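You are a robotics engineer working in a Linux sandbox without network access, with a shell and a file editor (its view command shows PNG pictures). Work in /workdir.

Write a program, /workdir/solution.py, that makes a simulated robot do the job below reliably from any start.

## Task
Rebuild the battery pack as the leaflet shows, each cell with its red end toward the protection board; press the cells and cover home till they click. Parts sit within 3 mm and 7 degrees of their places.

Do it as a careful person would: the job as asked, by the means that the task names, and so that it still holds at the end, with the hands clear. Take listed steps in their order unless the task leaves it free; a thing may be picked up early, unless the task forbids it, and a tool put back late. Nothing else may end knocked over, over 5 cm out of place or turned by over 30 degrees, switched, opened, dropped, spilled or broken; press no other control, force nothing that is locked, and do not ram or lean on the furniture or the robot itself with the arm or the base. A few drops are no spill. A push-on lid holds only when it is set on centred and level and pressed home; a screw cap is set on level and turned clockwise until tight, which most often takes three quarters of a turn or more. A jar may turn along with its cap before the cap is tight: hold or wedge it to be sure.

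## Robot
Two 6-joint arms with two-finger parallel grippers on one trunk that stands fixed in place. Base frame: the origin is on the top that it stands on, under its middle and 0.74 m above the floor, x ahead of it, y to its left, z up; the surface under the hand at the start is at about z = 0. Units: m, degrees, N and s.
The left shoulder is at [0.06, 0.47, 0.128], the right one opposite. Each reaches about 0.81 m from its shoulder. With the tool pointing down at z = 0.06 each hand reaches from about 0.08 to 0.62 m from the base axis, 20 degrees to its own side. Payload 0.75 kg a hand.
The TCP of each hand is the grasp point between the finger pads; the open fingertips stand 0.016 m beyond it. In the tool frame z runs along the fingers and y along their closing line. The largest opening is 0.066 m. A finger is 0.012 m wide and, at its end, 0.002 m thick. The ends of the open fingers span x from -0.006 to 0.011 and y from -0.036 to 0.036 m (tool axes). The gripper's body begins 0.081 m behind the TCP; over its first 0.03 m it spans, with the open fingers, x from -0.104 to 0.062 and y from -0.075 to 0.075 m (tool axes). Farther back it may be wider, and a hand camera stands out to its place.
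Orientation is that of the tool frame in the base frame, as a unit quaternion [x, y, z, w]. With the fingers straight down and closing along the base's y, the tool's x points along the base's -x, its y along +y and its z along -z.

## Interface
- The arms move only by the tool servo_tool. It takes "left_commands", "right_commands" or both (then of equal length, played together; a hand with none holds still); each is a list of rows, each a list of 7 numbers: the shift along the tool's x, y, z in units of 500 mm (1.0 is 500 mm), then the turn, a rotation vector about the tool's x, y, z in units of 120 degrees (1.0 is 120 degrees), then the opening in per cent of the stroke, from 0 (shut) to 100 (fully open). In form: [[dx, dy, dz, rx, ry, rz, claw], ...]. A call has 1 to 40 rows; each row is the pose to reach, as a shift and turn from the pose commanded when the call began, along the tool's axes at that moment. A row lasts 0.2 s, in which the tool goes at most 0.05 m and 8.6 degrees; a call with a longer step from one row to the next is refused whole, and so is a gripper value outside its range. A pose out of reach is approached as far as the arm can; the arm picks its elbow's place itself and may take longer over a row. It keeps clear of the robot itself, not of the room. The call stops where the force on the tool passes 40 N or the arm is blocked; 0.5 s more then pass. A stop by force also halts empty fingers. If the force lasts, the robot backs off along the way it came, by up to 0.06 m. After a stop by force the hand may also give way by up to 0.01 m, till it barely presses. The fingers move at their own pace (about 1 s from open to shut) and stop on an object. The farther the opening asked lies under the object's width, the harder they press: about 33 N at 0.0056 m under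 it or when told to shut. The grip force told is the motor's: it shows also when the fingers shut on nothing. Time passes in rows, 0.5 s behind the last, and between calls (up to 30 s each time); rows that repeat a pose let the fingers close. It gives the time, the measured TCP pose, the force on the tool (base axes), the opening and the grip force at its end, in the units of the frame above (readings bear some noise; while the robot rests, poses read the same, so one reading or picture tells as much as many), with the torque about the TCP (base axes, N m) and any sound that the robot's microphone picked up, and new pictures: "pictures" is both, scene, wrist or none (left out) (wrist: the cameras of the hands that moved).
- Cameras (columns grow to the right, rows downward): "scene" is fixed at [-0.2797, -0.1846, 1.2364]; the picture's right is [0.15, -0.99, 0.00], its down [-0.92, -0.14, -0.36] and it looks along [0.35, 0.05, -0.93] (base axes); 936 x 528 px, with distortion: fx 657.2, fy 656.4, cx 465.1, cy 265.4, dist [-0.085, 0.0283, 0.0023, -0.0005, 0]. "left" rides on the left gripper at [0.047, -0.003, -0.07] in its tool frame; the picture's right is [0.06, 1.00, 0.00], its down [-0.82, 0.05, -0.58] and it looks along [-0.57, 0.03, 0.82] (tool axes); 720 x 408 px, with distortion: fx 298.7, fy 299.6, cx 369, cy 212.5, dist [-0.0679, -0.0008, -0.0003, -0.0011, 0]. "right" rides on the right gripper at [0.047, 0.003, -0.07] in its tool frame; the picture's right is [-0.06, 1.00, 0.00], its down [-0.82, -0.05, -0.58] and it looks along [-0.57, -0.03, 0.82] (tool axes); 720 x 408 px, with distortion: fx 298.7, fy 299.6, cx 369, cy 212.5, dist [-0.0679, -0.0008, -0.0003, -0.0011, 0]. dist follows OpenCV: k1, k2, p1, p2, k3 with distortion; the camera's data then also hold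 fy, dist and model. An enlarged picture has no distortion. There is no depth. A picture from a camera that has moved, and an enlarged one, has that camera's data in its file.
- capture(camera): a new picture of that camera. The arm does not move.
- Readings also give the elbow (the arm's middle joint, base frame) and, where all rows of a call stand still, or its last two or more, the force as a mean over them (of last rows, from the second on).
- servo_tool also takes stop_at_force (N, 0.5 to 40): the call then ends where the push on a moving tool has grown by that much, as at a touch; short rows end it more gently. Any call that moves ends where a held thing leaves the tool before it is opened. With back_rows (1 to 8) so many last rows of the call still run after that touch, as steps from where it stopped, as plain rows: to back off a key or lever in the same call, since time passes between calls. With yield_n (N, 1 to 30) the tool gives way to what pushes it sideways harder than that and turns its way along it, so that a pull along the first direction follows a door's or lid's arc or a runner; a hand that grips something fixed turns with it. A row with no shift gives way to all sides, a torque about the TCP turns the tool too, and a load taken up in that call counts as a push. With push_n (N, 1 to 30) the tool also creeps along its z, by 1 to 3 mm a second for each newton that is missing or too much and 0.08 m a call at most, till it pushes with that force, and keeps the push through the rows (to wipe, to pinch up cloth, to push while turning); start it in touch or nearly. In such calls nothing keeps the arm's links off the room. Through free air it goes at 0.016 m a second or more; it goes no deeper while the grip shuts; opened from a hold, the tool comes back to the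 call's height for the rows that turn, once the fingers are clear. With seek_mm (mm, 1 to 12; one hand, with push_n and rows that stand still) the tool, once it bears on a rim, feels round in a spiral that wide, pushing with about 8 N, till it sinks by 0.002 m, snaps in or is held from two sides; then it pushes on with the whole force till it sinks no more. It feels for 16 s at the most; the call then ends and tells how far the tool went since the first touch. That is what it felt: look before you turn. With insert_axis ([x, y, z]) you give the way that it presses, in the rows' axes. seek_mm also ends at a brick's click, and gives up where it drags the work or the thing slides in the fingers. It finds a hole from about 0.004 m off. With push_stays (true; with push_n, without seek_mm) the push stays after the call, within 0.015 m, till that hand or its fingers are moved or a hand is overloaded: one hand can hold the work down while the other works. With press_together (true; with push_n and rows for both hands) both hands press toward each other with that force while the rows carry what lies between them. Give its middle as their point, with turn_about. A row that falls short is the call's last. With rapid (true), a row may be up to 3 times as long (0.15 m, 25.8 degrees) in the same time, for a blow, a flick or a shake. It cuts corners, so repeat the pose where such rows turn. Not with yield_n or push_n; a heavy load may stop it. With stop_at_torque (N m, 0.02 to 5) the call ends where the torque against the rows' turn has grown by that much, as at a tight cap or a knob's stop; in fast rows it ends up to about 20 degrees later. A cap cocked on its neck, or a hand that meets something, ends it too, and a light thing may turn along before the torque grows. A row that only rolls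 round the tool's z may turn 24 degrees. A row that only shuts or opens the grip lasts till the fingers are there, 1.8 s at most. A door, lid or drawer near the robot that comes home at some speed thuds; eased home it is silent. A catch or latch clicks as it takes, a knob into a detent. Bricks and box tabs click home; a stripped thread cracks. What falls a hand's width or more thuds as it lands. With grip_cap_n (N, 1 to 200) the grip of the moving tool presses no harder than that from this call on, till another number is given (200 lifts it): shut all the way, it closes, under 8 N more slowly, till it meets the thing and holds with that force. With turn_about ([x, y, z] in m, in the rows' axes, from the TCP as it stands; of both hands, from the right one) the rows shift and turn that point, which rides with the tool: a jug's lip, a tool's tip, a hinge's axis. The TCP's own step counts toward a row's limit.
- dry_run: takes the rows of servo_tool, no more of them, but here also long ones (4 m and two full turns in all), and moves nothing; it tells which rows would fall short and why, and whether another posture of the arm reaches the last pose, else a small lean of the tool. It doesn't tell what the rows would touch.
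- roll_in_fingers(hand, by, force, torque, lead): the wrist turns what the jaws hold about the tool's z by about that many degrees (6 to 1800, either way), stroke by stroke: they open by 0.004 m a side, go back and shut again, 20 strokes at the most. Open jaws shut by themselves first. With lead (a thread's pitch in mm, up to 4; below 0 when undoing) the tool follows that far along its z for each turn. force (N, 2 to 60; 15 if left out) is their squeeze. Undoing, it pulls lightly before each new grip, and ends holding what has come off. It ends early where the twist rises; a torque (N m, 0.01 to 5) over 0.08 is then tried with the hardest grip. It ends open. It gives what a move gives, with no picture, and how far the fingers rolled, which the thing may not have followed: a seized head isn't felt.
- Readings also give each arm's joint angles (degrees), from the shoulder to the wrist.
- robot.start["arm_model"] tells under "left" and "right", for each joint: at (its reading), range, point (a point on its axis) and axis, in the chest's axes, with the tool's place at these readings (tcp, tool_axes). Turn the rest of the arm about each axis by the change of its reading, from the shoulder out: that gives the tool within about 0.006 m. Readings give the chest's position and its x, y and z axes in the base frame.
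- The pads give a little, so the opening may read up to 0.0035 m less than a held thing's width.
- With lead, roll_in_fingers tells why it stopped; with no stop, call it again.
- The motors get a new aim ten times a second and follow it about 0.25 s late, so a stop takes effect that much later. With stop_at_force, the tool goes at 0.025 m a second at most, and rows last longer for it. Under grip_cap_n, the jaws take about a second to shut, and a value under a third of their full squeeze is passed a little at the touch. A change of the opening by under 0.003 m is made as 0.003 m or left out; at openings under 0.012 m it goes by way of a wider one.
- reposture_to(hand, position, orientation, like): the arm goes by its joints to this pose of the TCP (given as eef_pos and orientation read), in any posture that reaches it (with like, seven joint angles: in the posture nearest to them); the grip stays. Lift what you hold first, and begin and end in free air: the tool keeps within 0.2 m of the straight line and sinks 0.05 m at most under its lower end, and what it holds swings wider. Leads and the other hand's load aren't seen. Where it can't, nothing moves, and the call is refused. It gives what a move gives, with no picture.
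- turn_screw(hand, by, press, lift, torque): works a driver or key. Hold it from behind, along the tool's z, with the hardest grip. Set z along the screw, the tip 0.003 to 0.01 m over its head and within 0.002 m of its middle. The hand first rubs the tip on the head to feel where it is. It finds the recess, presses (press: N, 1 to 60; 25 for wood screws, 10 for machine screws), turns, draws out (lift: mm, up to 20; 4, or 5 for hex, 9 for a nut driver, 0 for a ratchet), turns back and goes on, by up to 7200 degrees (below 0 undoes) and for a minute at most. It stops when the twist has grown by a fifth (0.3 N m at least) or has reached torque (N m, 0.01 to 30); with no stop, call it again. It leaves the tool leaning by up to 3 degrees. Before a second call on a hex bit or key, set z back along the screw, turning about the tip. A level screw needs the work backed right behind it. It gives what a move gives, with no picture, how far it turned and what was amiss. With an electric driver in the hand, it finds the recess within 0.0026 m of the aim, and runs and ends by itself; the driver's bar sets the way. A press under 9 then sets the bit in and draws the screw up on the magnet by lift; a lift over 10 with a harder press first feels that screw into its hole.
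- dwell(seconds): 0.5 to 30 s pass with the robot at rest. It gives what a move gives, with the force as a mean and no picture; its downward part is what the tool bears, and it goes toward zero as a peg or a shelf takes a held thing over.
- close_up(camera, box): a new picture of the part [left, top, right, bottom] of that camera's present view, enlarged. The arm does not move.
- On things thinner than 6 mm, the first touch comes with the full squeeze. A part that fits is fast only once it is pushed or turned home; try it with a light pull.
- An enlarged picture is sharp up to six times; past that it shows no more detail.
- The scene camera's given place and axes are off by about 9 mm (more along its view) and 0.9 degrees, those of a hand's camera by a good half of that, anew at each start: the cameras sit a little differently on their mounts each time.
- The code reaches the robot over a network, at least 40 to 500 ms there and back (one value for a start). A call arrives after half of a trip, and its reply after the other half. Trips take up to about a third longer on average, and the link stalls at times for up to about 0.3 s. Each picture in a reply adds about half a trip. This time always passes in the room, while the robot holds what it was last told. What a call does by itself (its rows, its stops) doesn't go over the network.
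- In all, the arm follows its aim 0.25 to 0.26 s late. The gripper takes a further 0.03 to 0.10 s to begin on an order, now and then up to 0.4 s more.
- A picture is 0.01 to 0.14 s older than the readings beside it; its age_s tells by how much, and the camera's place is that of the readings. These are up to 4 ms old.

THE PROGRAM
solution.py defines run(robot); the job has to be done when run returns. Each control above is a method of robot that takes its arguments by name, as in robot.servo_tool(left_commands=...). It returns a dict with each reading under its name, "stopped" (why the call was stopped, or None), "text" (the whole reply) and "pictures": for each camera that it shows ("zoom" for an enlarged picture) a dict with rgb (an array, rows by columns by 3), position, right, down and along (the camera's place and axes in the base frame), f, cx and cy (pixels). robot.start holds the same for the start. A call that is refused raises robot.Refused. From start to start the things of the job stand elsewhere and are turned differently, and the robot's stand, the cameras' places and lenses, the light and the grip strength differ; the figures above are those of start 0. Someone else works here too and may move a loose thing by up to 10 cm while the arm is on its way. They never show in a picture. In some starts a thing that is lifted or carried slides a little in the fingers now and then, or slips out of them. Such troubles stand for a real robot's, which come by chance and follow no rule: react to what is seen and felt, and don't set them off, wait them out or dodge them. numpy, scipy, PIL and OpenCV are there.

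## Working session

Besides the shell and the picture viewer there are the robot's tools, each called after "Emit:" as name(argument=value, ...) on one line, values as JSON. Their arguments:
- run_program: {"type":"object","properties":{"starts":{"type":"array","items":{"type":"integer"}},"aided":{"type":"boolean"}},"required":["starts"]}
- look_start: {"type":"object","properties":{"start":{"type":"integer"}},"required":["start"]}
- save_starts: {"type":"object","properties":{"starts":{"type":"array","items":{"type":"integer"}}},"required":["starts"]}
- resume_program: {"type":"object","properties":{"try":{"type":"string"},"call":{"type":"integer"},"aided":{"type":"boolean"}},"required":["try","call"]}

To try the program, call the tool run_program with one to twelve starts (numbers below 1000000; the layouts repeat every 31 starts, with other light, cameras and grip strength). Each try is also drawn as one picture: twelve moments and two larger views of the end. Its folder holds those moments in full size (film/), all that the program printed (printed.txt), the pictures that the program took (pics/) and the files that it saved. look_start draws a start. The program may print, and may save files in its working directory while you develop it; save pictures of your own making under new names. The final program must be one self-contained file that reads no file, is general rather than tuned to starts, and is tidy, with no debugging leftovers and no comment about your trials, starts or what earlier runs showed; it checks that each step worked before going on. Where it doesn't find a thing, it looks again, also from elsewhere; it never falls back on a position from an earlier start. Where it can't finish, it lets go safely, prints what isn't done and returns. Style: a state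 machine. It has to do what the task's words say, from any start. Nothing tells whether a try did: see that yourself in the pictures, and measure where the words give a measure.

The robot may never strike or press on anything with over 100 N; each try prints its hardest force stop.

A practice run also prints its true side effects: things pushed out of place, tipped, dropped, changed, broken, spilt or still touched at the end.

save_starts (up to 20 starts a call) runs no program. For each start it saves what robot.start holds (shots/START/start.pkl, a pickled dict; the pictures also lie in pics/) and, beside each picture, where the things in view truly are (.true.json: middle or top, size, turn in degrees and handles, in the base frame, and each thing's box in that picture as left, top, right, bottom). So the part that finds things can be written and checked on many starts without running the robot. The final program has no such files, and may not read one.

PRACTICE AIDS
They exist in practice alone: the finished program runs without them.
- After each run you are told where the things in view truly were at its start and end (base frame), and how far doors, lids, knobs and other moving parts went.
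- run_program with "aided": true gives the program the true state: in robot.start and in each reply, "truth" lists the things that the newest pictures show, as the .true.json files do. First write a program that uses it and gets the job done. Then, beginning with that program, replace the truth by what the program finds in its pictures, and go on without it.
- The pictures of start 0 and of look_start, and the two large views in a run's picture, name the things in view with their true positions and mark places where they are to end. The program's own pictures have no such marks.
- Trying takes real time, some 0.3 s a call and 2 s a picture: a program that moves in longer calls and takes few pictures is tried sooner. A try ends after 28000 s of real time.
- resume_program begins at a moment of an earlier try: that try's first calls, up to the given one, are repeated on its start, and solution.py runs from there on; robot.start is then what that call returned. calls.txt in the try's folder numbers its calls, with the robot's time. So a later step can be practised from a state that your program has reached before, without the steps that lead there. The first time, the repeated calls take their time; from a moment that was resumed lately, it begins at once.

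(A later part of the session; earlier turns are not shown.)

```bash
cd /workdir && ls -la . src dev runs | head -120 && wc -l src/*
```

```text
.:
total 120
drwxr-xr-x  8 agent agent  4096 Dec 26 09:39 .
drwxr-xr-x 22 root  root   4096 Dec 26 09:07 ..
drwxr-xr-x  2 agent agent  4096 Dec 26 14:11 dev
drwxr-xr-x  2 agent agent  4096 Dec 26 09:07 pics
drwxr-xr-x 30 agent agent  4096 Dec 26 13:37 runs
drwxr-xr-x 36 agent agent  4096 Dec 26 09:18 shots
-rw-r--r--  1 agent agent 85980 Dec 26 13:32 solution.py
drwxr-xr-x  2 agent agent  4096 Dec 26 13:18 src
drwxr-xr-x  3 agent agent  4096 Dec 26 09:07 start0

dev:
total 22576
drwxr-xr-x 2 agent agent    4096 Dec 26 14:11 .
drwxr-xr-x 8 agent agent    4096 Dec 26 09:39 ..
-rw-r--r-- 1 agent agent    1617 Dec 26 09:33 P0.pkl
-rw-r--r-- 1 agent agent    2866 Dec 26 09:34 P1.pkl
-rw-r--r-- 1 agent agent    2866 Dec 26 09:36 P2.pkl
-rw-r--r-- 1 agent agent  773249 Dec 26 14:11 a.png
-rw-r--r-- 1 agent agent    1795 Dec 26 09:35 ba.py
-rw-r--r-- 1 agent agent    1915 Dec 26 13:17 base.py
-rwxr-xr-x 1 agent agent     302 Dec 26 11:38 build.sh
-rw-r--r-- 1 agent agent  148628 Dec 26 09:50 cal.pkl
-rw-r--r-- 1 agent agent    5698 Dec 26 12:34 cams.pkl
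-rw-r--r-- 1 agent agent    5798 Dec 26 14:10 debug.py
-rw-r--r-- 1 agent agent    7226 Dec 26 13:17 e1.py
-rw-r--r-- 1 agent agent    2249 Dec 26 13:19 e2.py
-rw-r--r-- 1 agent agent    1999 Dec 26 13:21 e3.py
-rw-r--r-- 1 agent agent    2066 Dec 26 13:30 e4.py
-rw-r--r-- 1 agent agent    6626 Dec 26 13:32 e5.py
-rw-r--r-- 1 agent agent    3356 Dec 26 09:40 exp2.py
-rw-r--r-- 1 agent agent    3225 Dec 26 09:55 exp3.py
-rw-r--r-- 1 agent agent    1145 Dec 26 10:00 exp4.py
-rw-r--r-- 1 agent agent    5946 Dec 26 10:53 exp5.py
-rw-r--r-- 1 agent agent     974 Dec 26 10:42 exp6.py
-rw-r--r-- 1 agent agent    2334 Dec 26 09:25 explib.py
-rw-r--r-- 1 agent agent    2130 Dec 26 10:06 fing.py
-rw-r--r-- 1 agent agent    1621 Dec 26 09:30 geo1.py
-rw-r--r-- 1 agent agent    4045 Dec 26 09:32 geo2.py
-rw-r--r-- 1 agent agent    3522 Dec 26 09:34 geo3.py
-rw-r--r-- 1 agent agent    3050 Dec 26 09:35 geo4.py
-rw-r--r-- 1 agent agent    3447 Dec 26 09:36 geo5.py
-rw-r--r-- 1 agent agent    1360 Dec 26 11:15 lay.py
-rw-r--r-- 1 agent agent     996 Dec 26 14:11 laystat.py
-rwxr-xr-x 1 agent agent     147 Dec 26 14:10 lg.sh
-rw-r--r-- 1 agent agent 3637041 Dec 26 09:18 m0.png
-rw-r--r-- 1 agent agent 3997650 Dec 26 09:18 m12.png
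-rw-r--r-- 1 agent agent 3970559 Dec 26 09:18 m18.png
-rw-r--r-- 1 agent agent 3868402 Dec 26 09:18 m24.png
-rw-r--r-- 1 agent agent 2616858 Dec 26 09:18 m30.png
-rw-r--r-- 1 agent agent 3789035 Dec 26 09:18 m6.png
-rw-r--r-- 1 agent agent     563 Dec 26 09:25 mont.py
-rw-r--r-- 1 agent agent    2408 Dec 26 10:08 old_kin.py
-rw-r--r-- 1 agent agent    1278 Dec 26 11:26 plan1.py
-rw-r--r-- 1 agent agent     210 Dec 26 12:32 show.py
-rw-r--r-- 1 agent agent     287 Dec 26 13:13 sub.py
-rw-r--r-- 1 agent agent     432 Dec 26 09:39 t1.py
-rw-r--r-- 1 agent agent     398 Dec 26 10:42 t10.py
-rw-r--r-- 1 agent agent    1326 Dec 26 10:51 t11.py
-rw-r--r-- 1 agent agent    1143 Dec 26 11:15 t12.py
-rw-r--r-- 1 agent agent    1035 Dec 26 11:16 t13.py
-rw-r--r-- 1 agent agent     585 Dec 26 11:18 t14.py
-rw-r--r-- 1 agent agent    2392 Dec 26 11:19 t15.py
-rw-r--r-- 1 agent agent     932 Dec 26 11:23 t16.py
-rw-r--r-- 1 agent agent     360 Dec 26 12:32 t17.py
-rw-r--r-- 1 agent agent     425 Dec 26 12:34 t18.py
-rw-r--r-- 1 agent agent    1414 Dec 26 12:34 t19.py
-rw-r--r-- 1 agent agent    1719 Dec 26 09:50 t2.py
-rw-r--r-- 1 agent agent     486 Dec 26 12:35 t20.py
-rw-r--r-- 1 agent agent     856 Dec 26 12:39 t21.py
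-rw-r--r-- 1 agent agent     535 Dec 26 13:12 t22.py
-rw-r--r-- 1 agent agent    2329 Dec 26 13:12 t23.py
-rw-r--r-- 1 agent agent     381 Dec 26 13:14 t24.py
-rw-r--r-- 1 agent agent    1861 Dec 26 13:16 t25.py
-rw-r--r-- 1 agent agent     913 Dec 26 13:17 t26.py
-rw-r--r-- 1 agent agent     469 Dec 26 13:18 t27.py
-rw-r--r-- 1 agent agent    1138 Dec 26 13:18 t28.py
-rw-r--r-- 1 agent agent     884 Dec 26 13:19 t29.py
-rw-r--r-- 1 agent agent    1755 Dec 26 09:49 t3.py
-rw-r--r-- 1 agent agent     853 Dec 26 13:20 t30.py
-rw-r--r-- 1 agent agent    1791 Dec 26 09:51 t3b.py
-rw-r--r-- 1 agent agent     445 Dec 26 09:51 t4.py
-rw-r--r-- 1 agent agent     572 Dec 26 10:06 t5.py
-rw-r--r-- 1 agent agent     822 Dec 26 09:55 t6.py
-rw-r--r-- 1 agent agent    1385 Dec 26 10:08 t7.py
-rw-r--r-- 1 agent agent     395 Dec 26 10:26 t8.py
-rw-r--r-- 1 agent agent    1425 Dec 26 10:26 t9.py
-rw-r--r-- 1 agent agent     394 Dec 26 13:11 tm.py
-rw-r--r-- 1 agent agent    1995 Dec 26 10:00 xlib.py
-rw-r--r-- 1 agent agent    3370 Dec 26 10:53 xlib2.py

runs:
total 120
drwxr-xr-x 30 agent agent 4096 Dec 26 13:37 .
drwxr-xr-x  8 agent agent 4096 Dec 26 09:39 ..
drwxr-xr-x  4 agent agent 4096 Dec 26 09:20 003_start5
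drwxr-xr-x  4 agent agent 4096 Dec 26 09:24 004_start5
drwxr-xr-x  4 agent agent 4096 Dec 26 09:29 005_start5
drwxr-xr-x  4 agent agent 4096 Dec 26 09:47 006_start2
drwxr-xr-x  4 agent agent 4096 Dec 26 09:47 006_start20
drwxr-xr-x  4 agent agent 4096 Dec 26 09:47 006_start7
drwxr-xr-x  4 agent agent 4096 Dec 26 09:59 007_start2
drwxr-xr-x  4 agent agent 4096 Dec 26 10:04 008_start27
drwxr-xr-x  4 agent agent 4096 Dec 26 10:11 009_start10
drwxr-xr-x  4 agent agent 4096 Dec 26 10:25 010_start2
drwxr-xr-x  4 agent agent 4096 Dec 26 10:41 011_start2
drwxr-xr-x  4 agent agent 4096 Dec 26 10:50 012_start2
drwxr-xr-x  4 agent agent 4096 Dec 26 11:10 013_start2
drwxr-xr-x  4 agent agent 4096 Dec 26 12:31 014_start2
drwxr-xr-x  4 agent agent 4096 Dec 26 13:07 015_start0
drwxr-xr-x  4 agent agent 4096 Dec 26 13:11 015_start13
drwxr-xr-x  4 agent agent 4096 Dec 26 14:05 016_start1
drwxr-xr-x  4 agent agent 4096 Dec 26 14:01 016_start10
drwxr-xr-x  4 agent agent 4096 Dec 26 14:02 016_start17
drwxr-xr-x  4 agent agent 4096 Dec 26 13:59 016_start22
drwxr-xr-x  4 agent agent 4096 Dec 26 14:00 016_start25
drwxr-xr-x  4 agent agent 4096 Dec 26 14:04 016_start27
drwxr-xr-x  4 agent agent 4096 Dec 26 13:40 016_start29
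    7 src/00_head.py
  145 src/10_geom.py
   78 src/15_shapes.py
  246 src/20_vision.py
   74 src/30_kin.py
  199 src/40_arm.py
  283 src/50_plan.py
  107 src/60_sight.py
  429 src/70_job.py
 1568 total
```

```bash
cd /workdir && cat src/00_head.py src/10_geom.py src/15_shapes.py
```

```text
from itertools import chain, product

import cv2
import numpy as np
from scipy import ndimage
from scipy.optimize import least_squares, linear_sum_assignment
from scipy.spatial.transform import Rotation
# ---------------------------------------------------------------- poses (millimetres, 4 x 4)

EX, EY, EZ = np.eye(3)
DEGREES = np.array([1] * 3 + [np.pi / 180] * 3)  # turns a shift and a turn in degrees into a step


def unit(v):
    return np.asarray(v, float) / (np.linalg.norm(v) + 1e-12)


def rot(vector):
    """Rotation matrix of a rotation vector in radians."""
    return cv2.Rodrigues(np.asarray(vector, float).reshape(3, 1))[0]


def turn(axis, degrees):
    return rot(unit(axis) * np.radians(degrees))


def rotvec(matrix):
    return Rotation.from_matrix(matrix).as_rotvec()


def pose(place=(0, 0, 0), axes=None):
    T = np.eye(4)
    T[:3, 3] = place
    if axes is not None:
        T[:3, :3] = axes
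    return T


def inv(T):
    return pose(-T[:3, :3].T @ T[:3, 3], T[:3, :3].T)


def move(T, points):
    return np.asarray(points, float) @ T[:3, :3].T + T[:3, 3]


def step(six):
    """Pose of a shift (mm) and a rotation vector (radians)."""
    return pose(six[:3], rot(six[3:]))


def unstep(T):
    return np.r_[T[:3, 3], rotvec(T[:3, :3])]


def gap(A, B):
    """Distance in mm and angle in degrees between two poses."""
    d = unstep(inv(A) @ B)
    return np.linalg.norm(d[:3]), np.degrees(np.linalg.norm(d[3:]))


def blend(A, B, share):
    axes = A[:3, :3] @ rot(share * rotvec(A[:3, :3].T @ B[:3, :3]))
    return pose(A[:3, 3] + share * (B[:3, 3] - A[:3, 3]), axes)


def raised(T, height):
    return pose((0, 0, height)) @ T


def heading(direction):
    return np.degrees(np.arctan2(direction[1], direction[0]))


def squared(matrix):
    u, _, v = np.linalg.svd(matrix)
    return u @ v


class Solid:
    """A convex body made of rings of corners. 'tint' names the colour measure that is higher inside its outline."""

    def __init__(self, rings, tint=None, only_top=False, hollow=False):
        self.rings = rings = np.array(rings, float)
        self.tint, self.only_top, self.hollow = tint, only_top, hollow
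        self.corners = rings.reshape(-1, 3)
        self.middle = self.corners.mean(0)
        along = np.roll(rings[:-1], -1, 1) - rings[:-1]
        cap = np.cross(along[0, 0], along[0, 1])
        normals = np.vstack([cap, *np.cross(along, rings[1:] - rings[:-1]), cap])
        normals /= np.linalg.norm(normals, axis=1, keepdims=True)
        anchors = np.vstack([rings[0, 0], *rings[:-1], rings[-1, 0]])
        normals *= np.sign(((anchors - self.middle) * normals).sum(1))[:, None]
        self.normals, self.offsets = normals, (normals * anchors).sum(1)

    def at(self, T):
        return Solid(move(T, self.rings), self.tint, self.only_top, self.hollow)

    def all_edges(self):
        """Pairs of corner numbers: those round each ring, then those from ring to ring."""
        number = np.arange(len(self.corners)).reshape(self.rings.shape[:2])
        return np.vstack([np.c_[number.ravel(), np.roll(number, -1, 1).ravel()],
                          np.c_[number[:-1].ravel(), number[1:].ravel()]])

    def edges(self, eye):
        """The edges that make the outline seen from a point."""
        front = self.normals @ eye > self.offsets
        sides = front[1:-1].reshape(len(self.rings) - 1, -1)
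        bands = np.vstack([np.full_like(sides[0], front[0]), sides, np.full_like(sides[0], front[-1])])
        round_about, lengthwise = bands[1:] != bands[:-1], sides != np.roll(sides, 1, 1)
        if self.only_top:
            round_about[:-1], round_about[-1], lengthwise[:] = False, front[-1], False
        return self.all_edges()[np.r_[round_about.ravel(), lengthwise.ravel()]]

    def hides(self, eye, points, margin=0.0):
        """Whether the lines of sight from the eye to the points pass through the body."""
        room = self.offsets + margin - self.normals @ eye
        rate = (points - eye) @ self.normals.T
        rate[np.abs(rate) < 1e-9] = 1e-9
        cut = room / rate
        enter = np.where(rate < 0, cut, 0.0).max(1)
        leave = np.where(rate > 0, cut, 1.0).min(1)
        return (enter < leave) & (enter < 0.995)

    def depth(self, points):
        """How far outside (above zero) or inside (below zero) the points lie."""
        return (points @ self.normals.T - self.offsets).max(-1)


def rectangle(x, y, z):
    return [(x[0], y[0], z), (x[1], y[0], z), (x[1], y[1], z), (x[0], y[1], z)]


def block(x, y, z, tint=None, only_top=False, hollow=False):
    return Solid([rectangle(x, y, height) for height in z], tint, only_top, hollow)


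def span(middle, size):
    return middle - size / 2, middle + size / 2


def rod(profile, tint=None, sides=36):
    """A turned body along x, from pairs of x and radius."""
    a = np.linspace(0, 2 * np.pi, sides, endpoint=False)
    return Solid([np.c_[np.full(sides, x), r * np.cos(a), r * np.sin(a)] for x, r in profile], tint)


def post(x, y, z, radius, tint=None, only_top=False, sides=20):
    """A cylinder along z."""
    a = np.linspace(0, 2 * np.pi, sides, endpoint=False)
    return Solid([np.c_[x + radius * np.cos(a), y + radius * np.sin(a), np.full(sides, end)] for end in z],
                 tint, only_top)


# ---------------------------------------------------------------- the shapes of things
# The work frame is the shell's: x toward the protection board's pegs, y toward the leaflet, z up from the table.

SIDES = (-1, 1)
SLOT_X = (56.0, -13.0, -82.0)
ROW_Y = 15.0
CRADLES = ((-150, -82), (-50, -82), (50, -82), (150, -82), (-180, 0), (-180, 75))

CELL = [rod([(-32.5, 8.25), (-31.5, 9.25), (20.5, 9.25)], "green"), rod([(20.5, 9.25), (31.5, 9.25), (32.5, 8.25)], "red")]
PCB = [block((-21.95, 21.95), (-8.92, 8.92), (0, 1.6), "green"),
       Solid([rectangle((-x, x), (-y, y), z) for x, y, z in ((11.07, 4.48, 1.6), (11.07, 4.48, 18.85), (10.2, 3.6, 19.75))],
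             "light"),
       *[post(side * 17.5, 0, (1.6, 1.7), 2.36, "red", True) for side in SIDES]]
COVER = [Solid([rectangle((-x, x), (-y, y), z) for x, y, z in ((121, 28.9, 0), (121, 28.9, 16.5), (120.5, 27.4, 18))],
               "dark"),
         block((-70.8, 40.6), (-19.3, 19.3), (18, 18.1), "light", True)]

KIT_BOARD = block((-220, 220), (-120, 120), (-20, 5), "beige", True)
JIG = [block((-136, 136), (-41.8, 41.8), (5, 14.1), "grey", True),
       block((-121.2, 121.2), (-28.7, 28.7), (14.1, 19.1), "dark", hollow=True),
       *[block(sorted((a * 121, a * 132.2)), span(b * 14.1, 15.8), (14.1, 17.7), "red") for a in SIDES for b in SIDES]]
MARKS = [block(span(x + 13.1, 9.5), span(side * ROW_Y, 9.5), (16.8, 16.9), "red", True)
         for x in SLOT_X for side in SIDES]
CONTACTS = [block(span(x + 34.6, 3.3), span(side * ROW_Y, 13.4), (16.9, 31), "red") for x in SLOT_X for side in SIDES]
SHELL = JIG + MARKS + CONTACTS
UPRIGHTS = [*CONTACTS, block((-118.2, -115), (-22, 22), (17, 32)),
            *[block(span(x + side * 23, 7), y, (17, 28.5)) for x in SLOT_X for side in SIDES
              for y in ((-28, -24.3), (-5.7, 5.7), (24.3, 28))]]
GROUND = [block((-900, 900), (-900, 900), (-50, 0)), KIT_BOARD, JIG[0], block((-133, 133), (-29, 29), (5, 19.1)),
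          block(span(185, 12), span(10, 26), (0, 11)),
          *[block(span(x + a * 24, 6), span(y + b * 8.7, 4), (0, 9.5)) for x, y in CRADLES for a in SIDES for b in SIDES]]

LEAFLET = [Solid([rectangle((-211, 211), (y, 193), z) for y, z in ((0, 0), (150, 265))])]
LEAFLET_FACE = [Solid([rectangle((-211, 211), (y, y + 2), z) for y, z in ((2, 2), (151, 263.5))], "light")]
TRAY = [block((-133.5, 133.5), (-93.5, 93.5), (0, 40), "bluish"), block((-125, 105), (-80, 85), (40, 55))]

# In the robot's base frame: the camera mast with its foot, and the feet of both arms.
ROBOT = [post(0, 0, (0, 45), 52), post(0, 0, (45, 900), 35),
         *[post(60, side * 470, (0, top), radius) for side in SIDES for top, radius in ((70, 105), (220, 65))]]

# In the tool's frame.
TIP = np.array([3.0, 0.0, 16.0])  # midway between the fingertips
STROKE = 66.0
DOWN = np.diag([-1.0, 1.0, -1.0])


def finger_ring(side, opening, up):
    """The four corners of a finger at some height over its tip."""
    back, front, inner, outer = [np.interp(up, (0, 30, 78), sizes) for sizes in (
        (-5, -15.7, -36), (5, 10.87, 25), (-0.05, 2.97, 1), (1.5, 15.34, 48))]
    inner, outer = side * (opening / 2 + inner), side * (opening / 2 + outer)
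    return TIP + [(back, inner, -up), (front, inner, -up), (front, outer, -up), (back, outer, -up)]


def fingers(opening):
    """The ends of both fingers, then their roots, which only hide things."""
    ends = [Solid([finger_ring(side, opening, up) for up in (0, 30)], "dark") for side in SIDES]
    roots = [Solid([finger_ring(side, opening, 32) + (0, 0, 6), finger_ring(side, opening, 78)]) for side in SIDES]
    return ends + roots


def hand_points(opening):
    """Points on the skin of the fingers, the camera, the gripper and the wrist; the first eight are the fingertips'."""
    rings = np.array([finger_ring(side, opening, up) for up in (0, 4, 8, 13, 19, 26, 35, 48, 62) for side in SIDES])
    middles = (rings + np.roll(rings, 1, 1))[6:] / 2
    body = [(x, y, z) for x in (-104, -60, -20, 20, 62) for y in (-75, -35, 0, 35, 75) for z in (-81, -111)
            if x in (-104, 62) or abs(y) == 75]
    camera = [(x, y, -55) for x in (30, 70) for y in (-22, 22)]
    wrist = [post(0, 0, (-230, -160), 50, sides=6).corners]
    return np.vstack([*rings, *middles, body, camera, *wrist])


def hand(tip, yaw, pitch=0.0, lean=0.0):
    """The tool's pose with the fingertips at a place: pitched about their closing line, leaning across it."""
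    axes = turn(EZ, yaw) @ turn(EX, lean) @ turn(EY, pitch) @ DOWN
    return pose(np.array(tip, float) - axes @ TIP, axes)
```

```bash
cd /workdir && cat src/20_vision.py src/30_kin.py
```

```text
# ---------------------------------------------------------------- fitting outlines of known shapes to pictures

TINTS = {"red": (1, -1, 0), "green": (-0.5, 1, -0.5), "grey": (-1, 0, 1), "bluish": (-3, 0, 3), "beige": (1, 0, -1)}
# The least and the most that a step in a colour measure counts for in a search.
RISE = {"red": (-0.1, 0.2), "green": (-0.04, 0.08), "grey": (-0.03, 0.06), "bluish": (-0.02, 0.07),
        "beige": (-0.03, 0.06), "dark": (-0.04, 0.08), "light": (-0.04, 0.08)}


class View:
    """An undistorted picture with its lens, and the pose that its camera is said to have."""

    def __init__(self, rgb, f, centre, told):
        self.rgb, self.f, self.centre, self.told = np.asarray(rgb, np.float32), f, np.array(centre, float), told
        self.size = np.array(self.rgb.shape[1::-1])
        self.smooth = cv2.GaussianBlur(self.rgb, (0, 0), 0.6)

    @classmethod
    def of(cls, picture):
        axes = squared(np.c_[picture["right"], picture["down"], picture["along"]])
        told = pose(np.array(picture["position"]) * 1000, axes)
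        return cls(picture["rgb"], float(picture["f"]), (picture["cx"], picture["cy"]), told)

    def pixels(self, points):
        return points[..., :2] / np.maximum(points[..., 2:], 1.0) * self.f + self.centre

    def holds(self, pixels, border=2):
        return ((pixels > border) & (pixels < self.size - 1 - border)).all(-1)

    def sample(self, pixels, image=None):
        grid = np.asarray(pixels, np.float32)
        return cv2.remap(self.smooth if image is None else image, grid[..., 0], grid[..., 1], cv2.INTER_LINEAR,
                         borderMode=cv2.BORDER_REPLICATE)

    def levelled(self, camera, area, height, grain):
        """The picture that the camera would take looking straight down on an area, at 'grain' mm to the pixel."""
        (left, right), (near, far) = area
        x, y = np.meshgrid(np.arange(left, right, grain), np.arange(far, near, -grain))
        seen = move(inv(camera), np.stack([x, y, np.full_like(x, height)], -1))
        blur = max(0.4 * grain * self.f / np.median(np.linalg.norm(seen, axis=-1)), 0.3)
        rgb = self.sample(self.pixels(seen), cv2.GaussianBlur(self.rgb, (0, 0), blur))
        eye = camera[:3, 3]
        centre = (eye[0] - left) / grain, (far - eye[1]) / grain
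        return View(rgb, (eye[2] - height) / grain, centre, pose(eye, turn(EX, 180)))


def close_up(robot, camera, points=None):
    """A camera's whole view without distortion, or the part that holds some points given in the camera's frame."""
    lens = robot.start["pictures"][camera]
    size = np.array(lens["rgb"].shape[1::-1], float)
    corner, part = np.zeros(2), size
    if points is not None:
        flat = np.clip(points[:, :2] / np.maximum(points[:, 2:], 10), -1.3, 1.3)
        flat *= 1 + lens.get("dist", [0])[0] * (flat ** 2).sum(1, keepdims=True)
        pixels = np.clip(flat * lens["f"] + (lens["cx"], lens["cy"]), 0, size)
        part = size * np.clip((np.ptp(pixels, axis=0) / size).max(), 1 / 6, 1)
        corner = np.clip((pixels.min(0) + pixels.max(0) - part) / 2, 0, size - part)
    box = [int(round(edge)) for edge in (*corner, *(corner + part))]
    return View.of(robot.close_up(camera=camera, box=box)["pictures"]["zoom"])


def measure(rgb, tint):
    total = rgb.sum(-1)
    if tint in ("dark", "light"):
        return np.log(total + 40) * (0.2 if tint == "light" else -0.2)
    return rgb @ np.array(TINTS[tint], np.float32) / (total + 30)


def outline(view, solids, T, blockers=(), spacing=4.0):
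    """Points on the visible outlines of solids at pose T in the camera's frame: their solids' numbers, places, directions.

    Blockers are solids in the camera's frame that may stand in the way."""
    eye = inv(T)[:3, 3]
    owner, points, tangents = [np.zeros(0, int)], [np.zeros((0, 3))], [np.zeros((0, 3))]
    for k, solid in enumerate(solids):
        pairs = solid.edges(eye) if solid.tint else []
        if not len(pairs):
            continue
        a, b = solid.corners[pairs[:, 0]], solid.corners[pairs[:, 1]]
        ends = move(T, a), move(T, b)
        length = np.linalg.norm(view.pixels(ends[0]) - view.pixels(ends[1]), axis=1)
        total = np.cumsum(np.minimum(length, 1200)) / spacing
        count = np.diff(np.r_[0, np.round(total)]).astype(int)
        edge = np.repeat(np.arange(len(pairs)), count)
        share = (np.arange(len(edge)) - np.repeat(np.cumsum(count) - count, count) + 0.5) / count[edge]
        owner.append(np.full(len(edge), k))
        points.append(a[edge] + share[:, None] * (b - a)[edge])
        tangents.append(((b - a) / np.linalg.norm(b - a, axis=1, keepdims=True))[edge])
    owner, points, tangents = map(np.concatenate, (owner, points, tangents))
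    seen = move(T, points)
    keep = (seen[:, 2] > 20) & view.holds(view.pixels(seen), 4)
    owner, points, tangents, seen = owner[keep], points[keep], tangents[keep], seen[keep]
    keep = np.ones(len(points), bool)
    for k, solid in enumerate(solids):
        if not solid.hollow:
            keep &= ~(solid.hides(eye, points, -0.05) & (owner != k))
    for solid in blockers:
        keep &= ~solid.hides(np.zeros(3), seen, 1.0)
    return owner[keep], points[keep], tangents[keep]


def inwards(view, solids, T, owner, points, tangents):
    """The pixels of outline points, and the direction in the picture that leads from each into its solid."""
    here = view.pixels(move(T, points))
    along = view.pixels(move(T, points + 0.1 * tangents)) - here
    inward = along[:, ::-1] * (1, -1) / (np.linalg.norm(along, axis=1, keepdims=True) + 1e-12)
    middles = np.array([s.rings[-1].mean(0) if s.only_top else s.middle for s in solids])
    return here, inward * np.sign(((view.pixels(move(T, middles))[owner] - here) * inward).sum(1))[:, None]


def match(view, solids, T, reach, blockers=(), spacing=4.0):
    """Looks across each outline point, up to 'reach' pixels, for the edge that belongs there."""
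    owner, points, tangents = outline(view, solids, T, blockers, spacing)
    if not len(points):
        return owner, points, tangents, np.zeros((0, 2)), np.zeros((0, 2)), np.zeros(0)
    here, inward = inwards(view, solids, T, owner, points, tangents)
    along = inward[:, ::-1] * (1, -1)
    half = int(np.ceil(reach)) + 2
    across = np.arange(-half, half + 1)
    line = here[:, None] + across[None, :, None] * inward[:, None]
    colours = sum(view.sample(line + s * along[:, None]) for s in (-1.5, 0.0, 1.5)) / 3
    level = np.zeros(colours.shape[:2], np.float32)
    for tint in {solids[k].tint for k in set(owner)}:
        mine = np.array([s.tint == tint for s in solids])[owner]
        level[mine] = measure(colours[mine], tint)
    rise = (level[:, 2:] - level[:, :-2]) * view.holds(line[:, 1:-1], 1)
    inner = rise[:, 1:-1]
    peak = (inner >= rise[:, :-2]) & (inner >= rise[:, 2:])
    best = np.argmax(np.minimum(inner, 0.2) * peak * np.exp(-0.5 * (across[2:-2] / reach) ** 2), 1)
    rows = np.arange(len(best))
    strength = np.clip((inner[rows, best] - 0.015) / 0.03, 0, 1) * peak[rows, best]
    near = colours[rows[:, None], np.clip(best[:, None] + np.arange(-1, 6), 0, 2 * half)]
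    return owner, points, tangents, inward, here + (across[2:-2][best] + steepest(near))[:, None] * inward, strength


def steepest(colours):
    """Where, from the middle of seven samples across an edge, the one colour turns fastest into the other."""
    mix = (colours * (colours[:, 5] - colours[:, 1])[:, None]).sum(-1)
    rise = mix[:, 2:] - mix[:, :-2]
    best = np.argmax(rise[:, 1:4], 1)
    low, top, high = (rise[np.arange(len(best)), best + k] for k in range(3))
    return best - 1 + np.clip(0.5 * (low - high) / np.minimum(low - 2 * top + high, -1e-9), -0.5, 0.5)


class Fit:
    """The pose of a shape in the camera's frame, which points of its outline were found, and how firm the pose is."""

    def __init__(self, T, found, owner, ends, hinge, firmness):
        self.T, self.found, self.owner, self.ends, self.hinge, self.firmness = T, found, owner, ends, hinge, firmness
        self.support = float(found.mean()) if len(found) else 0.0

    def good(self, support, count=40, among=slice(None)):
        return len(self.found[among]) >= count and self.found[among].mean() >= support

    def whole(self, support, count=40):
        """Whether the edges across the shape were found too; those along it fit just as well when it is shifted."""
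        return self.good(support, count) and self.good(0.7 * support, 8, self.ends)


def fit_outline(view, solids, T, doubt, reaches, blockers=(), pivot=(0, 0, 0), spacing=4.0):
    """Refines a shape's pose. 'doubt' bounds it (mm and degrees, in the shape's axes about the pivot);
    'reaches' are the search widths of the rounds, in mm at the pivot."""
    hinge, start = pose(pivot), T
    stiffness = np.diag(1 / (np.array(doubt, float) * DEGREES) ** 2)
    firmness = np.zeros((6, 6))
    for reach in reaches:
        width = max(reach * view.f / max(np.linalg.norm(move(T, pivot)), 60), 2.0)
        _, points, _, inward, target, strength = match(view, solids, T, width, blockers, spacing)
        for narrow in (1.0, 0.7, 0.5, 0.35, 0.35):
            seen = move(T, points)
            miss = ((target - view.pixels(seen)) * inward).sum(1)
            bound = max(width * narrow, 1.3)
            weight = strength * np.clip(1 - (miss / bound) ** 2, 0, 1) ** 2 / max(bound, 2.0) ** 2
            slope = np.c_[inward, -(inward * seen[:, :2]).sum(1) / seen[:, 2]] * (view.f / seen[:, 2:]) @ T[:3, :3]
            J = np.c_[slope, np.cross(points - pivot, slope)]
            firmness = J.T @ (J * weight[:, None])
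            pull = J.T @ (weight * miss) - stiffness @ unstep(inv(start @ hinge) @ T @ hinge)
            T = T @ hinge @ step(np.linalg.solve(firmness + stiffness, pull)) @ inv(hinge)
    width = max(0.5 * view.f / max(np.linalg.norm(move(T, pivot)), 60), 1.2)
    owner, points, tangents, inward, target, strength = match(view, solids, T, 2 * width, blockers, spacing)
    miss = ((target - view.pixels(move(T, points))) * inward).sum(1)
    return Fit(T, (np.abs(miss) < width) & (strength > 0.25), owner, np.abs(tangents[:, 0]) < 0.5, hinge, firmness)


def tint_maps(image, solids, blur):
    return {tint: cv2.GaussianBlur(measure(image, tint).astype(np.float32), (0, 0), blur)
            for tint in {s.tint for s in solids} if tint}


def probes(view, solids, T, width, blockers=(), spacing=8.0):
    """Outline points with the image offset that leads 'width' mm inward from each, and their tints."""
    owner, points, tangents = outline(view, solids, T, blockers, spacing)
    offsets = inwards(view, solids, T, owner, points, tangents)[1] * np.maximum(width * view.f / move(T, points)[:, 2:], 1.2)
    return points, offsets, np.array([s.tint for s in solids])[owner]


def slide(view, solids, T, shifts, turns=(0,), lifts=(0,), pitch=2.0, blockers=(), pivot=(0, 0, 0)):
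    """Tries a shape at a grid of places round T (in its own x and y, up to 'shifts' mm) and gives the best."""
    pixel = view.f / max(np.linalg.norm(move(T, pivot)), 60)
    points, inward, tints = probes(view, solids, T, 0.8 * pitch, blockers, max(3 * pixel, 4))
    if len(points) < 10:
        return T
    maps = tint_maps(view.rgb, solids, max(0.45 * pitch * pixel, 0.6))
    grid = np.stack(np.meshgrid(*[np.arange(-s, s + 0.01, pitch) for s in shifts], [0.0]), -1).reshape(-1, 3)
    best = (-np.inf, T)
    for angle in turns:
        for lift in lifts:
            base = T @ pose(np.add(pivot, (0, 0, lift)), turn(EZ, angle)) @ pose(np.negative(pivot))
            at = view.pixels(move(base, points)[None] + (grid @ base[:3, :3].T)[:, None])
            score = np.zeros(len(grid))
            for tint in set(tints):
                mine = tints == tint
                rise = (view.sample(at[:, mine] + inward[mine], maps[tint])
                        - view.sample(at[:, mine] - inward[mine], maps[tint]))
                score += (np.clip(rise, -0.05, 0.15) * view.holds(at[:, mine])).sum(1)
            if score.max() > best[0]:
                best = (score.max(), base @ pose(grid[score.argmax()]))
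    return best[1]


def hunt(view, camera, solids, area, height, grain, headings, count):
    """The likeliest poses of a shape that lies at some height in an area of the frame in which the camera is given."""
    pad = int(max(np.linalg.norm(solid.corners, axis=1).max() for solid in solids) * 1.7 / grain) + 3
    (left, right), (near, far) = area
    flat = view.levelled(camera, np.add(area, (-pad * grain, pad * grain)), height, grain)
    maps = tint_maps(flat.rgb, solids, 0.7)
    columns, rows = flat.size - 2 * pad
    middle = left + columns // 2 * grain, far - rows // 2 * grain, height
    best, angles = np.zeros((rows, columns), np.float32), np.zeros((rows, columns))
    for angle in headings:
        T = inv(flat.told) @ pose(middle, turn(EZ, angle))
        points, inward, tints = probes(flat, solids, T, 1.3 * grain, spacing=2.5)
        at = flat.pixels(move(T, points)) - (columns // 2, rows // 2)
        pairs = np.clip(np.round(np.c_[at + inward, at - inward]), 0, 2 * pad).astype(int)
        score = np.ones_like(best)
        for tint, level in maps.items():
            total = np.zeros_like(best)
            mine = pairs[tints == tint]
            mine = mine[::len(mine) // 40 + 1]
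            for a, b, c, d in mine:
                total += np.clip(level[b:b + rows, a:a + columns] - level[d:d + rows, c:c + columns], *RISE[tint])
            score *= np.maximum(total, 0) / (max(len(mine), 1) * RISE[tint][1])
        angles[score > best], best = angle, np.maximum(score, best)
    peaks = np.argwhere((best == ndimage.maximum_filter(best, 7)) & (best > 0))
    peaks = peaks[np.argsort(-best[tuple(peaks.T)])[:count]]
    return [(best[row, column], pose((left + column * grain, far - row * grain, height), turn(EZ, angles[row, column])))
            for row, column in peaks]
# ---------------------------------------------------------------- arm kinematics

MOVING = [0, 1, 3, 4, 5, 6]
WAIST_LIMIT = 76.4  # beyond it the arm would meet the robot's body
ELBOW_LIMIT = 18.0  # below it the arm is stretched
MARGINS = np.array([0.7, 3, 4, 5, 2.5, 4])  # degrees that each joint is to keep from its ends


def spin(axis, angles):
    """Rotation matrices about one axis, for any array of angles in radians."""
    cross = np.cross(np.eye(3), axis)
    angles = np.asarray(angles)[..., None, None]
    return np.eye(3) + np.sin(angles) * cross + (1 - np.cos(angles)) * (cross @ cross)


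def apply(matrices, vectors):
    return np.einsum("...ij,...j->...i", matrices, vectors)


def angle_about(axis, u, v):
    return np.arctan2(np.cross(u, v) @ axis, (u * v).sum(-1) - (u @ axis) * (v @ axis))


class Chain:
    """The six joints of an arm, as the robot's model tells them. Angles in degrees, places in the base frame."""

    def __init__(self, model, start):
        chest = pose(np.array(start["chest position"]) * 1000, squared(np.array(start["chest axes"], float).T))
        self.zero = np.array(model["at"], float)[MOVING]
        self.limits = np.array(model["range"], float)[MOVING]
        self.limits[0], self.limits[2, 0] = (-WAIST_LIMIT, WAIST_LIMIT), ELBOW_LIMIT
        self.points = move(chest, np.array(model["point"])[MOVING] * 1000)
        self.axes = np.array([chest[:3, :3] @ unit(model["axis"][k]) for k in MOVING])
        self.tool = chest @ pose(np.array(model["tcp"]) * 1000, squared(np.array(model["tool_axes"], float).T))

    def at(self, q):
        """The tool's poses for any array of joint angles."""
        angles = np.radians(q - self.zero)
        T = np.tile(self.tool, angles.shape[:-1] + (1, 1))
        for k in reversed(range(6)):
            T[..., :3, 3] -= self.points[k]
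            T[..., :3, :] = spin(self.axes[k], angles[..., k]) @ T[..., :3, :]
            T[..., :3, 3] += self.points[k]
        return T

    def jacobian(self, q):
        """The tool's shift (mm) and turn (radians) per degree of each joint."""
        here, *there = self.at(q + np.vstack([np.zeros(6), 0.1 * np.eye(6)]))
        return 10 * np.array([np.r_[T[:3, 3] - here[:3, 3], rotvec(T[:3, :3] @ here[:3, :3].T)] for T in there]).T

    def solve(self, T):
        """Joint angles for any array of tool poses, whatever their limits; not a number where out of reach."""
        a, (_, shoulder, elbow, _, wrist, _) = self.axes, self.points
        whole = T @ inv(self.tool)
        aim = apply(whole[..., :3, :3], wrist) + whole[..., :3, 3] - shoulder
        upper, lower = elbow - shoulder, wrist - elbow
        waist = angle_about(a[0], upper + lower, aim)
        aim = apply(spin(a[0], -waist), aim)
        cosine = ((aim ** 2).sum(-1) - upper @ upper - lower @ lower) / (2 * np.sqrt((upper @ upper) * (lower @ lower)))
        bent = angle_about(a[2], upper, lower)
        bend = np.sign(bent) * np.arccos(np.where(np.abs(cosine) < 1, cosine, np.nan)) - bent
        lift = angle_about(a[1], upper + apply(spin(a[2], bend), lower), aim)
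        rest = spin(a[2], -bend) @ spin(a[1], -lift) @ spin(a[0], -waist) @ whole[..., :3, :3]
        pointing, cocked = apply(rest, a[5]), angle_about(a[4], a[3], a[5])
        pitch = np.sign(cocked) * np.arccos(np.clip(pointing @ a[3], -1, 1)) - cocked
        twist = angle_about(a[3], apply(spin(a[4], pitch), a[5]), pointing)
        roll = angle_about(a[5], a[4], apply(spin(a[4], -pitch) @ spin(a[3], -twist) @ rest, a[4]))
        q = self.zero + np.degrees(np.stack([waist, lift, bend, twist, pitch, roll], -1))
        return (q + 180) % 360 - 180

    def room(self, q):
        """How many margins are left to the nearest joint's end; below zero also where out of reach."""
        left = np.minimum(q - self.limits[:, 0], self.limits[:, 1] - q)
        return np.nan_to_num((left / MARGINS).min(-1), nan=-90.0)
```

```bash
cd /workdir && cat src/40_arm.py
```

```text
# ---------------------------------------------------------------- moving an arm with soft, sticky joints

ROW_UNITS = np.array([1 / 500] * 3 + [np.degrees(1) / 120] * 3)
PLAY = np.array([0.23, 0.62, 0.24, 0.12, 0.1, 0.25])  # degrees by which friction keeps each joint behind its aim
STIFFNESS = np.array([43, 350, 340, 12, 40, 12])  # N m a radian


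class Arm:
    """One arm. 'q' holds the joints' readings and 'aim' the angles commanded; true poses are in the work frame."""

    def __init__(self, robot, side):
        self.robot, self.side = robot, side
        self.sign = 1 if side == "right" else -1
        self.chain = Chain(robot.start["arm_model"][side], robot.start)
        self.base, self.offsets = np.eye(4), np.zeros(6)
        self.read(robot.start)
        self.told_mount = self.mount = inv(self.chain.at(self.q)) @ View.of(robot.start["pictures"][side]).told
        self.aim, self.way, self.play = self.chain.zero.copy(), np.zeros(6), PLAY.copy()
        self.opening = STROKE
        self.clicked = self.parked = False

    def read(self, reply):
        """Takes the readings in; the TCP's place refines the rounded angles."""
        rounded = np.array(reply[f"{self.side}_joint angles"], float)[MOVING]
        J = self.chain.jacobian(rounded)[:3]
        miss = np.array(reply[f"{self.side}_eef_pos"]) * 1000 - self.chain.at(rounded)[:3, 3]
        self.q = rounded + J.T @ np.linalg.solve(J @ J.T + 3 * np.eye(3), miss)
        self.width = reply[f"{self.side}_gripper_width"] * 1000

    def tool(self, q=None):
        return self.base @ self.chain.at((self.q if q is None else q) + self.offsets)

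    def camera(self):
        return self.tool() @ self.mount

    def solve(self, T):
        return self.chain.solve(inv(self.base) @ T) - self.offsets

    def rows(self, aims):
        here = inv(self.chain.at(self.aim))
        steps = np.array([unstep(here @ T) for T in self.chain.at(aims)])
        for last, this in zip(steps[:, 3:], steps[1:, 3:]):
            if (this - last) @ unit(this) > np.pi:  # a turn goes on past half a circle
                this -= 2 * np.pi * unit(this)
        return {f"{self.side}_commands": [[*map(float, six * ROW_UNITS), 100 * self.opening / STROKE] for six in steps]}

    def reaches(self, path):
        """Whether the robot would let the arm take a path of joint angles."""
        aims = path[np.linspace(0, len(path) - 1, min(len(path), 40)).astype(int)] + self.aim - self.q
        return "short" not in self.robot.dry_run(**self.rows(aims))["text"]

    def send(self, aims):
        """Plays one row for each set of angles; tells whether all of them were played."""
        reply = self.robot.servo_tool(**self.rows(np.array(aims)))
        self.read(reply)
        self.clicked |= "snap" in reply["text"] or "click" in reply["text"]
        whole = not reply["stopped"] and "short" not in reply["text"]
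        self.aim, self.way = (np.array(aims[-1]), self.way) if whole else (self.q, np.zeros(6))
        return whole

    def follow(self, path):
        """Leads the readings along a path of joint angles, crossing each joint's play wherever it turns back."""
        if not np.isfinite(path).all():
            return False
        lead, last, aims = self.aim - self.q, self.q, []
        for q in path:
            way = np.where(np.abs(q - last) > 0.06, np.sign(q - last), 0)
            lead = lead + np.where(way != 0, way - self.way, 0) * self.play
            self.way, last = np.where(way != 0, way, self.way), np.where(way != 0, q, last)
            aims.append(np.clip(last + lead, *self.chain.limits.T))
        aims.append(aims[-1])
        return all(self.send(part) for part in np.array_split(aims, -(-len(aims) // 20)))

    def nudge(self, q):
        """A small step, from which the arm learns the play of the joints that turn back."""
        before, lead, way = self.q, self.aim - self.q, self.way
        whole = self.follow([q])
        turned = (self.way * way < 0) & whole
        felt = 0.47 * self.way * (self.aim - self.q - lead)
        felt = np.where(np.abs(self.q - before) > 0.12, felt, np.maximum(1.15 * felt, self.play))
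        self.play = np.where(turned, np.clip(0.7 * self.play + 0.3 * felt, 0.5 * PLAY, 1.8 * PLAY), self.play)

    def correction(self, miss, care):
        """The step of waist, shoulder and elbow that promises the least miss; a joint that turns back is less sure."""
        J = care[:, None] * (self.base[:3, :3] @ self.chain.jacobian(self.q)[:3])
        best = (np.sum((care * miss) ** 2), np.zeros(6))
        for joints in ([0], [1], [2], [0, 1], [0, 2], [1, 2], [0, 1, 2]):
            change = np.zeros(6)
            change[joints] = np.linalg.lstsq(J[:, joints], care * miss, rcond=None)[0]
            scatter = np.where(change != 0, 0.055 + 0.2 * self.play * (change * self.way < 0), 0)
            cost = np.sum((care * miss - J @ change) ** 2) + np.sum((J * scatter) ** 2)
            if cost < best[0] and np.abs(change[joints]).min() > 0.06:
                best = (cost, change)
        return best[1]

    def settle(self, T, across=0.8, height=1.2, angle=1.2, tries=6):
        """Corrects what friction and sag have left of the way to a nearby pose; tells whether it got there."""
        care = across / np.array([across, across, height])
        for attempt in range(tries + 1):
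            miss, turned = move(T, TIP) - move(self.tool(), TIP), gap(self.tool(), T)[1]
            if np.linalg.norm(care * miss) < across and turned < angle:
                return True
            change = self.solve(T) - self.q if turned > angle else self.correction(miss, care)
            if attempt == tries or not 0 < np.abs(change).max() < 8:
                return False
            self.nudge(self.q + change)

    def bear(self, load):
        """The lead of each joint, in degrees, that makes the tool press down with a force."""
        J = self.chain.jacobian(self.q)
        return -load * J[2] * np.degrees(1) ** 2 / 1000 / STIFFNESS

    def push(self, forces, jammed):
        """Presses down with one force after the other, up to the first after a click, but only lightly while the
        fingertips stay above the height 'jammed'. Gives the height that they came down to."""
        touch, start = self.aim, self.tool()
        for force in forces:
            last = self.clicked
            sunk = self.solve(raised(start, (self.tool() - start)[2, 3])) - self.solve(start)
            whole = self.send(np.linspace(self.aim, touch + sunk + self.bear(force), 3)[[1, 2, 2]])
            if last or not whole or (force > 20 and move(self.tool(), TIP)[2] > jammed):
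                break
        lowest = move(self.tool(), TIP)[2]
        self.send(np.linspace(self.aim, touch, 4)[1:])
        return lowest

    def line(self, *poses, pace=8.0):
        """Joint angles along the straight ways through some poses."""
        steps = []
        for here, there in zip((self.tool(), *poses), poses):
            distance, angle = gap(here, there)
            count = int(max(distance / pace, angle / 4)) + 1
            steps += [blend(here, there, share) for share in np.linspace(0, 1, count + 1)[1:]]
        return self.solve(np.array(steps))

    def glide(self, *poses, pace=8.0):
        return self.follow(self.line(*poses, pace=pace))

    def sweep(self, path):
        """Follows a long path in steps that fit a row, starting and ending gently."""
        poses = self.tool(path)
        gaps = np.array([gap(A, B) for A, B in zip(poses, poses[1:])])
        marks = np.r_[0, np.cumsum((gaps / (28, 6)).max(1) + 1e-6)]
        count = int(marks[-1]) + 1
        stops = np.r_[0.4, np.arange(1, count), count - 0.35, count - 0.1, count] * marks[-1] / count
        return self.follow(np.stack([np.interp(stops, marks, joint) for joint in path.T], 1))

    def grip(self, opening):
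        self.opening = opening
        return self.send([self.aim] * 2)

    def look(self, points=None):
        """A picture of the hand's camera, enlarged to some points of the work frame if given."""
        return close_up(self.robot, self.side, None if points is None else move(inv(self.camera()), points))

    def blinds(self):
        """The fingers in the camera's frame."""
        return [solid.at(inv(self.mount)) for solid in fingers(self.width)]


class Calibration:
    """Works out where the base stands, and each arm's joint offsets and camera mount, from what the hands see."""

    DOUBT = np.r_[15, 15, 0.5, 0.05, 0.05, 1.5, np.tile([2.0] * 6 + [5.0] * 3 + [0.5] * 3, 2)]
    FLOOR = np.diag((np.array([0.35] * 3 + [0.12] * 3) * DEGREES) ** 2)

    def __init__(self, arms, base):
        self.arms, self.base = arms, base
        self.sights, self.tips = [], {}
        self.x = np.zeros(len(self.DOUBT))
        self.adopt(self.x)

    def adopt(self, x):
        for arm, own in zip(self.arms, x[6:].reshape(2, 12)):
            arm.base = self.base @ step(x[:6] * DEGREES)
            arm.offsets, arm.mount = own[:6], arm.told_mount @ step(own[6:] * DEGREES)

    def add(self, arm, fit):
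        spread = np.linalg.inv(fit.firmness + 1e-4 * np.eye(6)) + self.FLOOR
        self.sights.append((arm, arm.q, inv(fit.T @ fit.hinge), fit.hinge, np.linalg.inv(np.linalg.cholesky(spread))))
        self.solve()

    def add_tip(self, arm, fit):
        if fit.good(self.tips[arm].support if arm in self.tips else 0.6):
            self.tips[arm] = fit
            self.solve()

    def misses(self, x):
        self.adopt(x)
        sights = [weight @ unstep(seen @ inv(arm.tool(q) @ arm.mount) @ hinge) for arm, q, seen, hinge, weight in self.sights]
        tips = [(move(inv(arm.mount), TIP) - move(fit.T, TIP)) / 0.15 for arm, fit in self.tips.items()]
        return np.concatenate([x / self.DOUBT, *sights, *tips])

    def solve(self):
        self.x = least_squares(self.misses, self.x, loss="soft_l1", f_scale=2.0, x_scale=self.DOUBT, max_nfev=15,
                               ftol=1e-4).x
        self.adopt(self.x)
```

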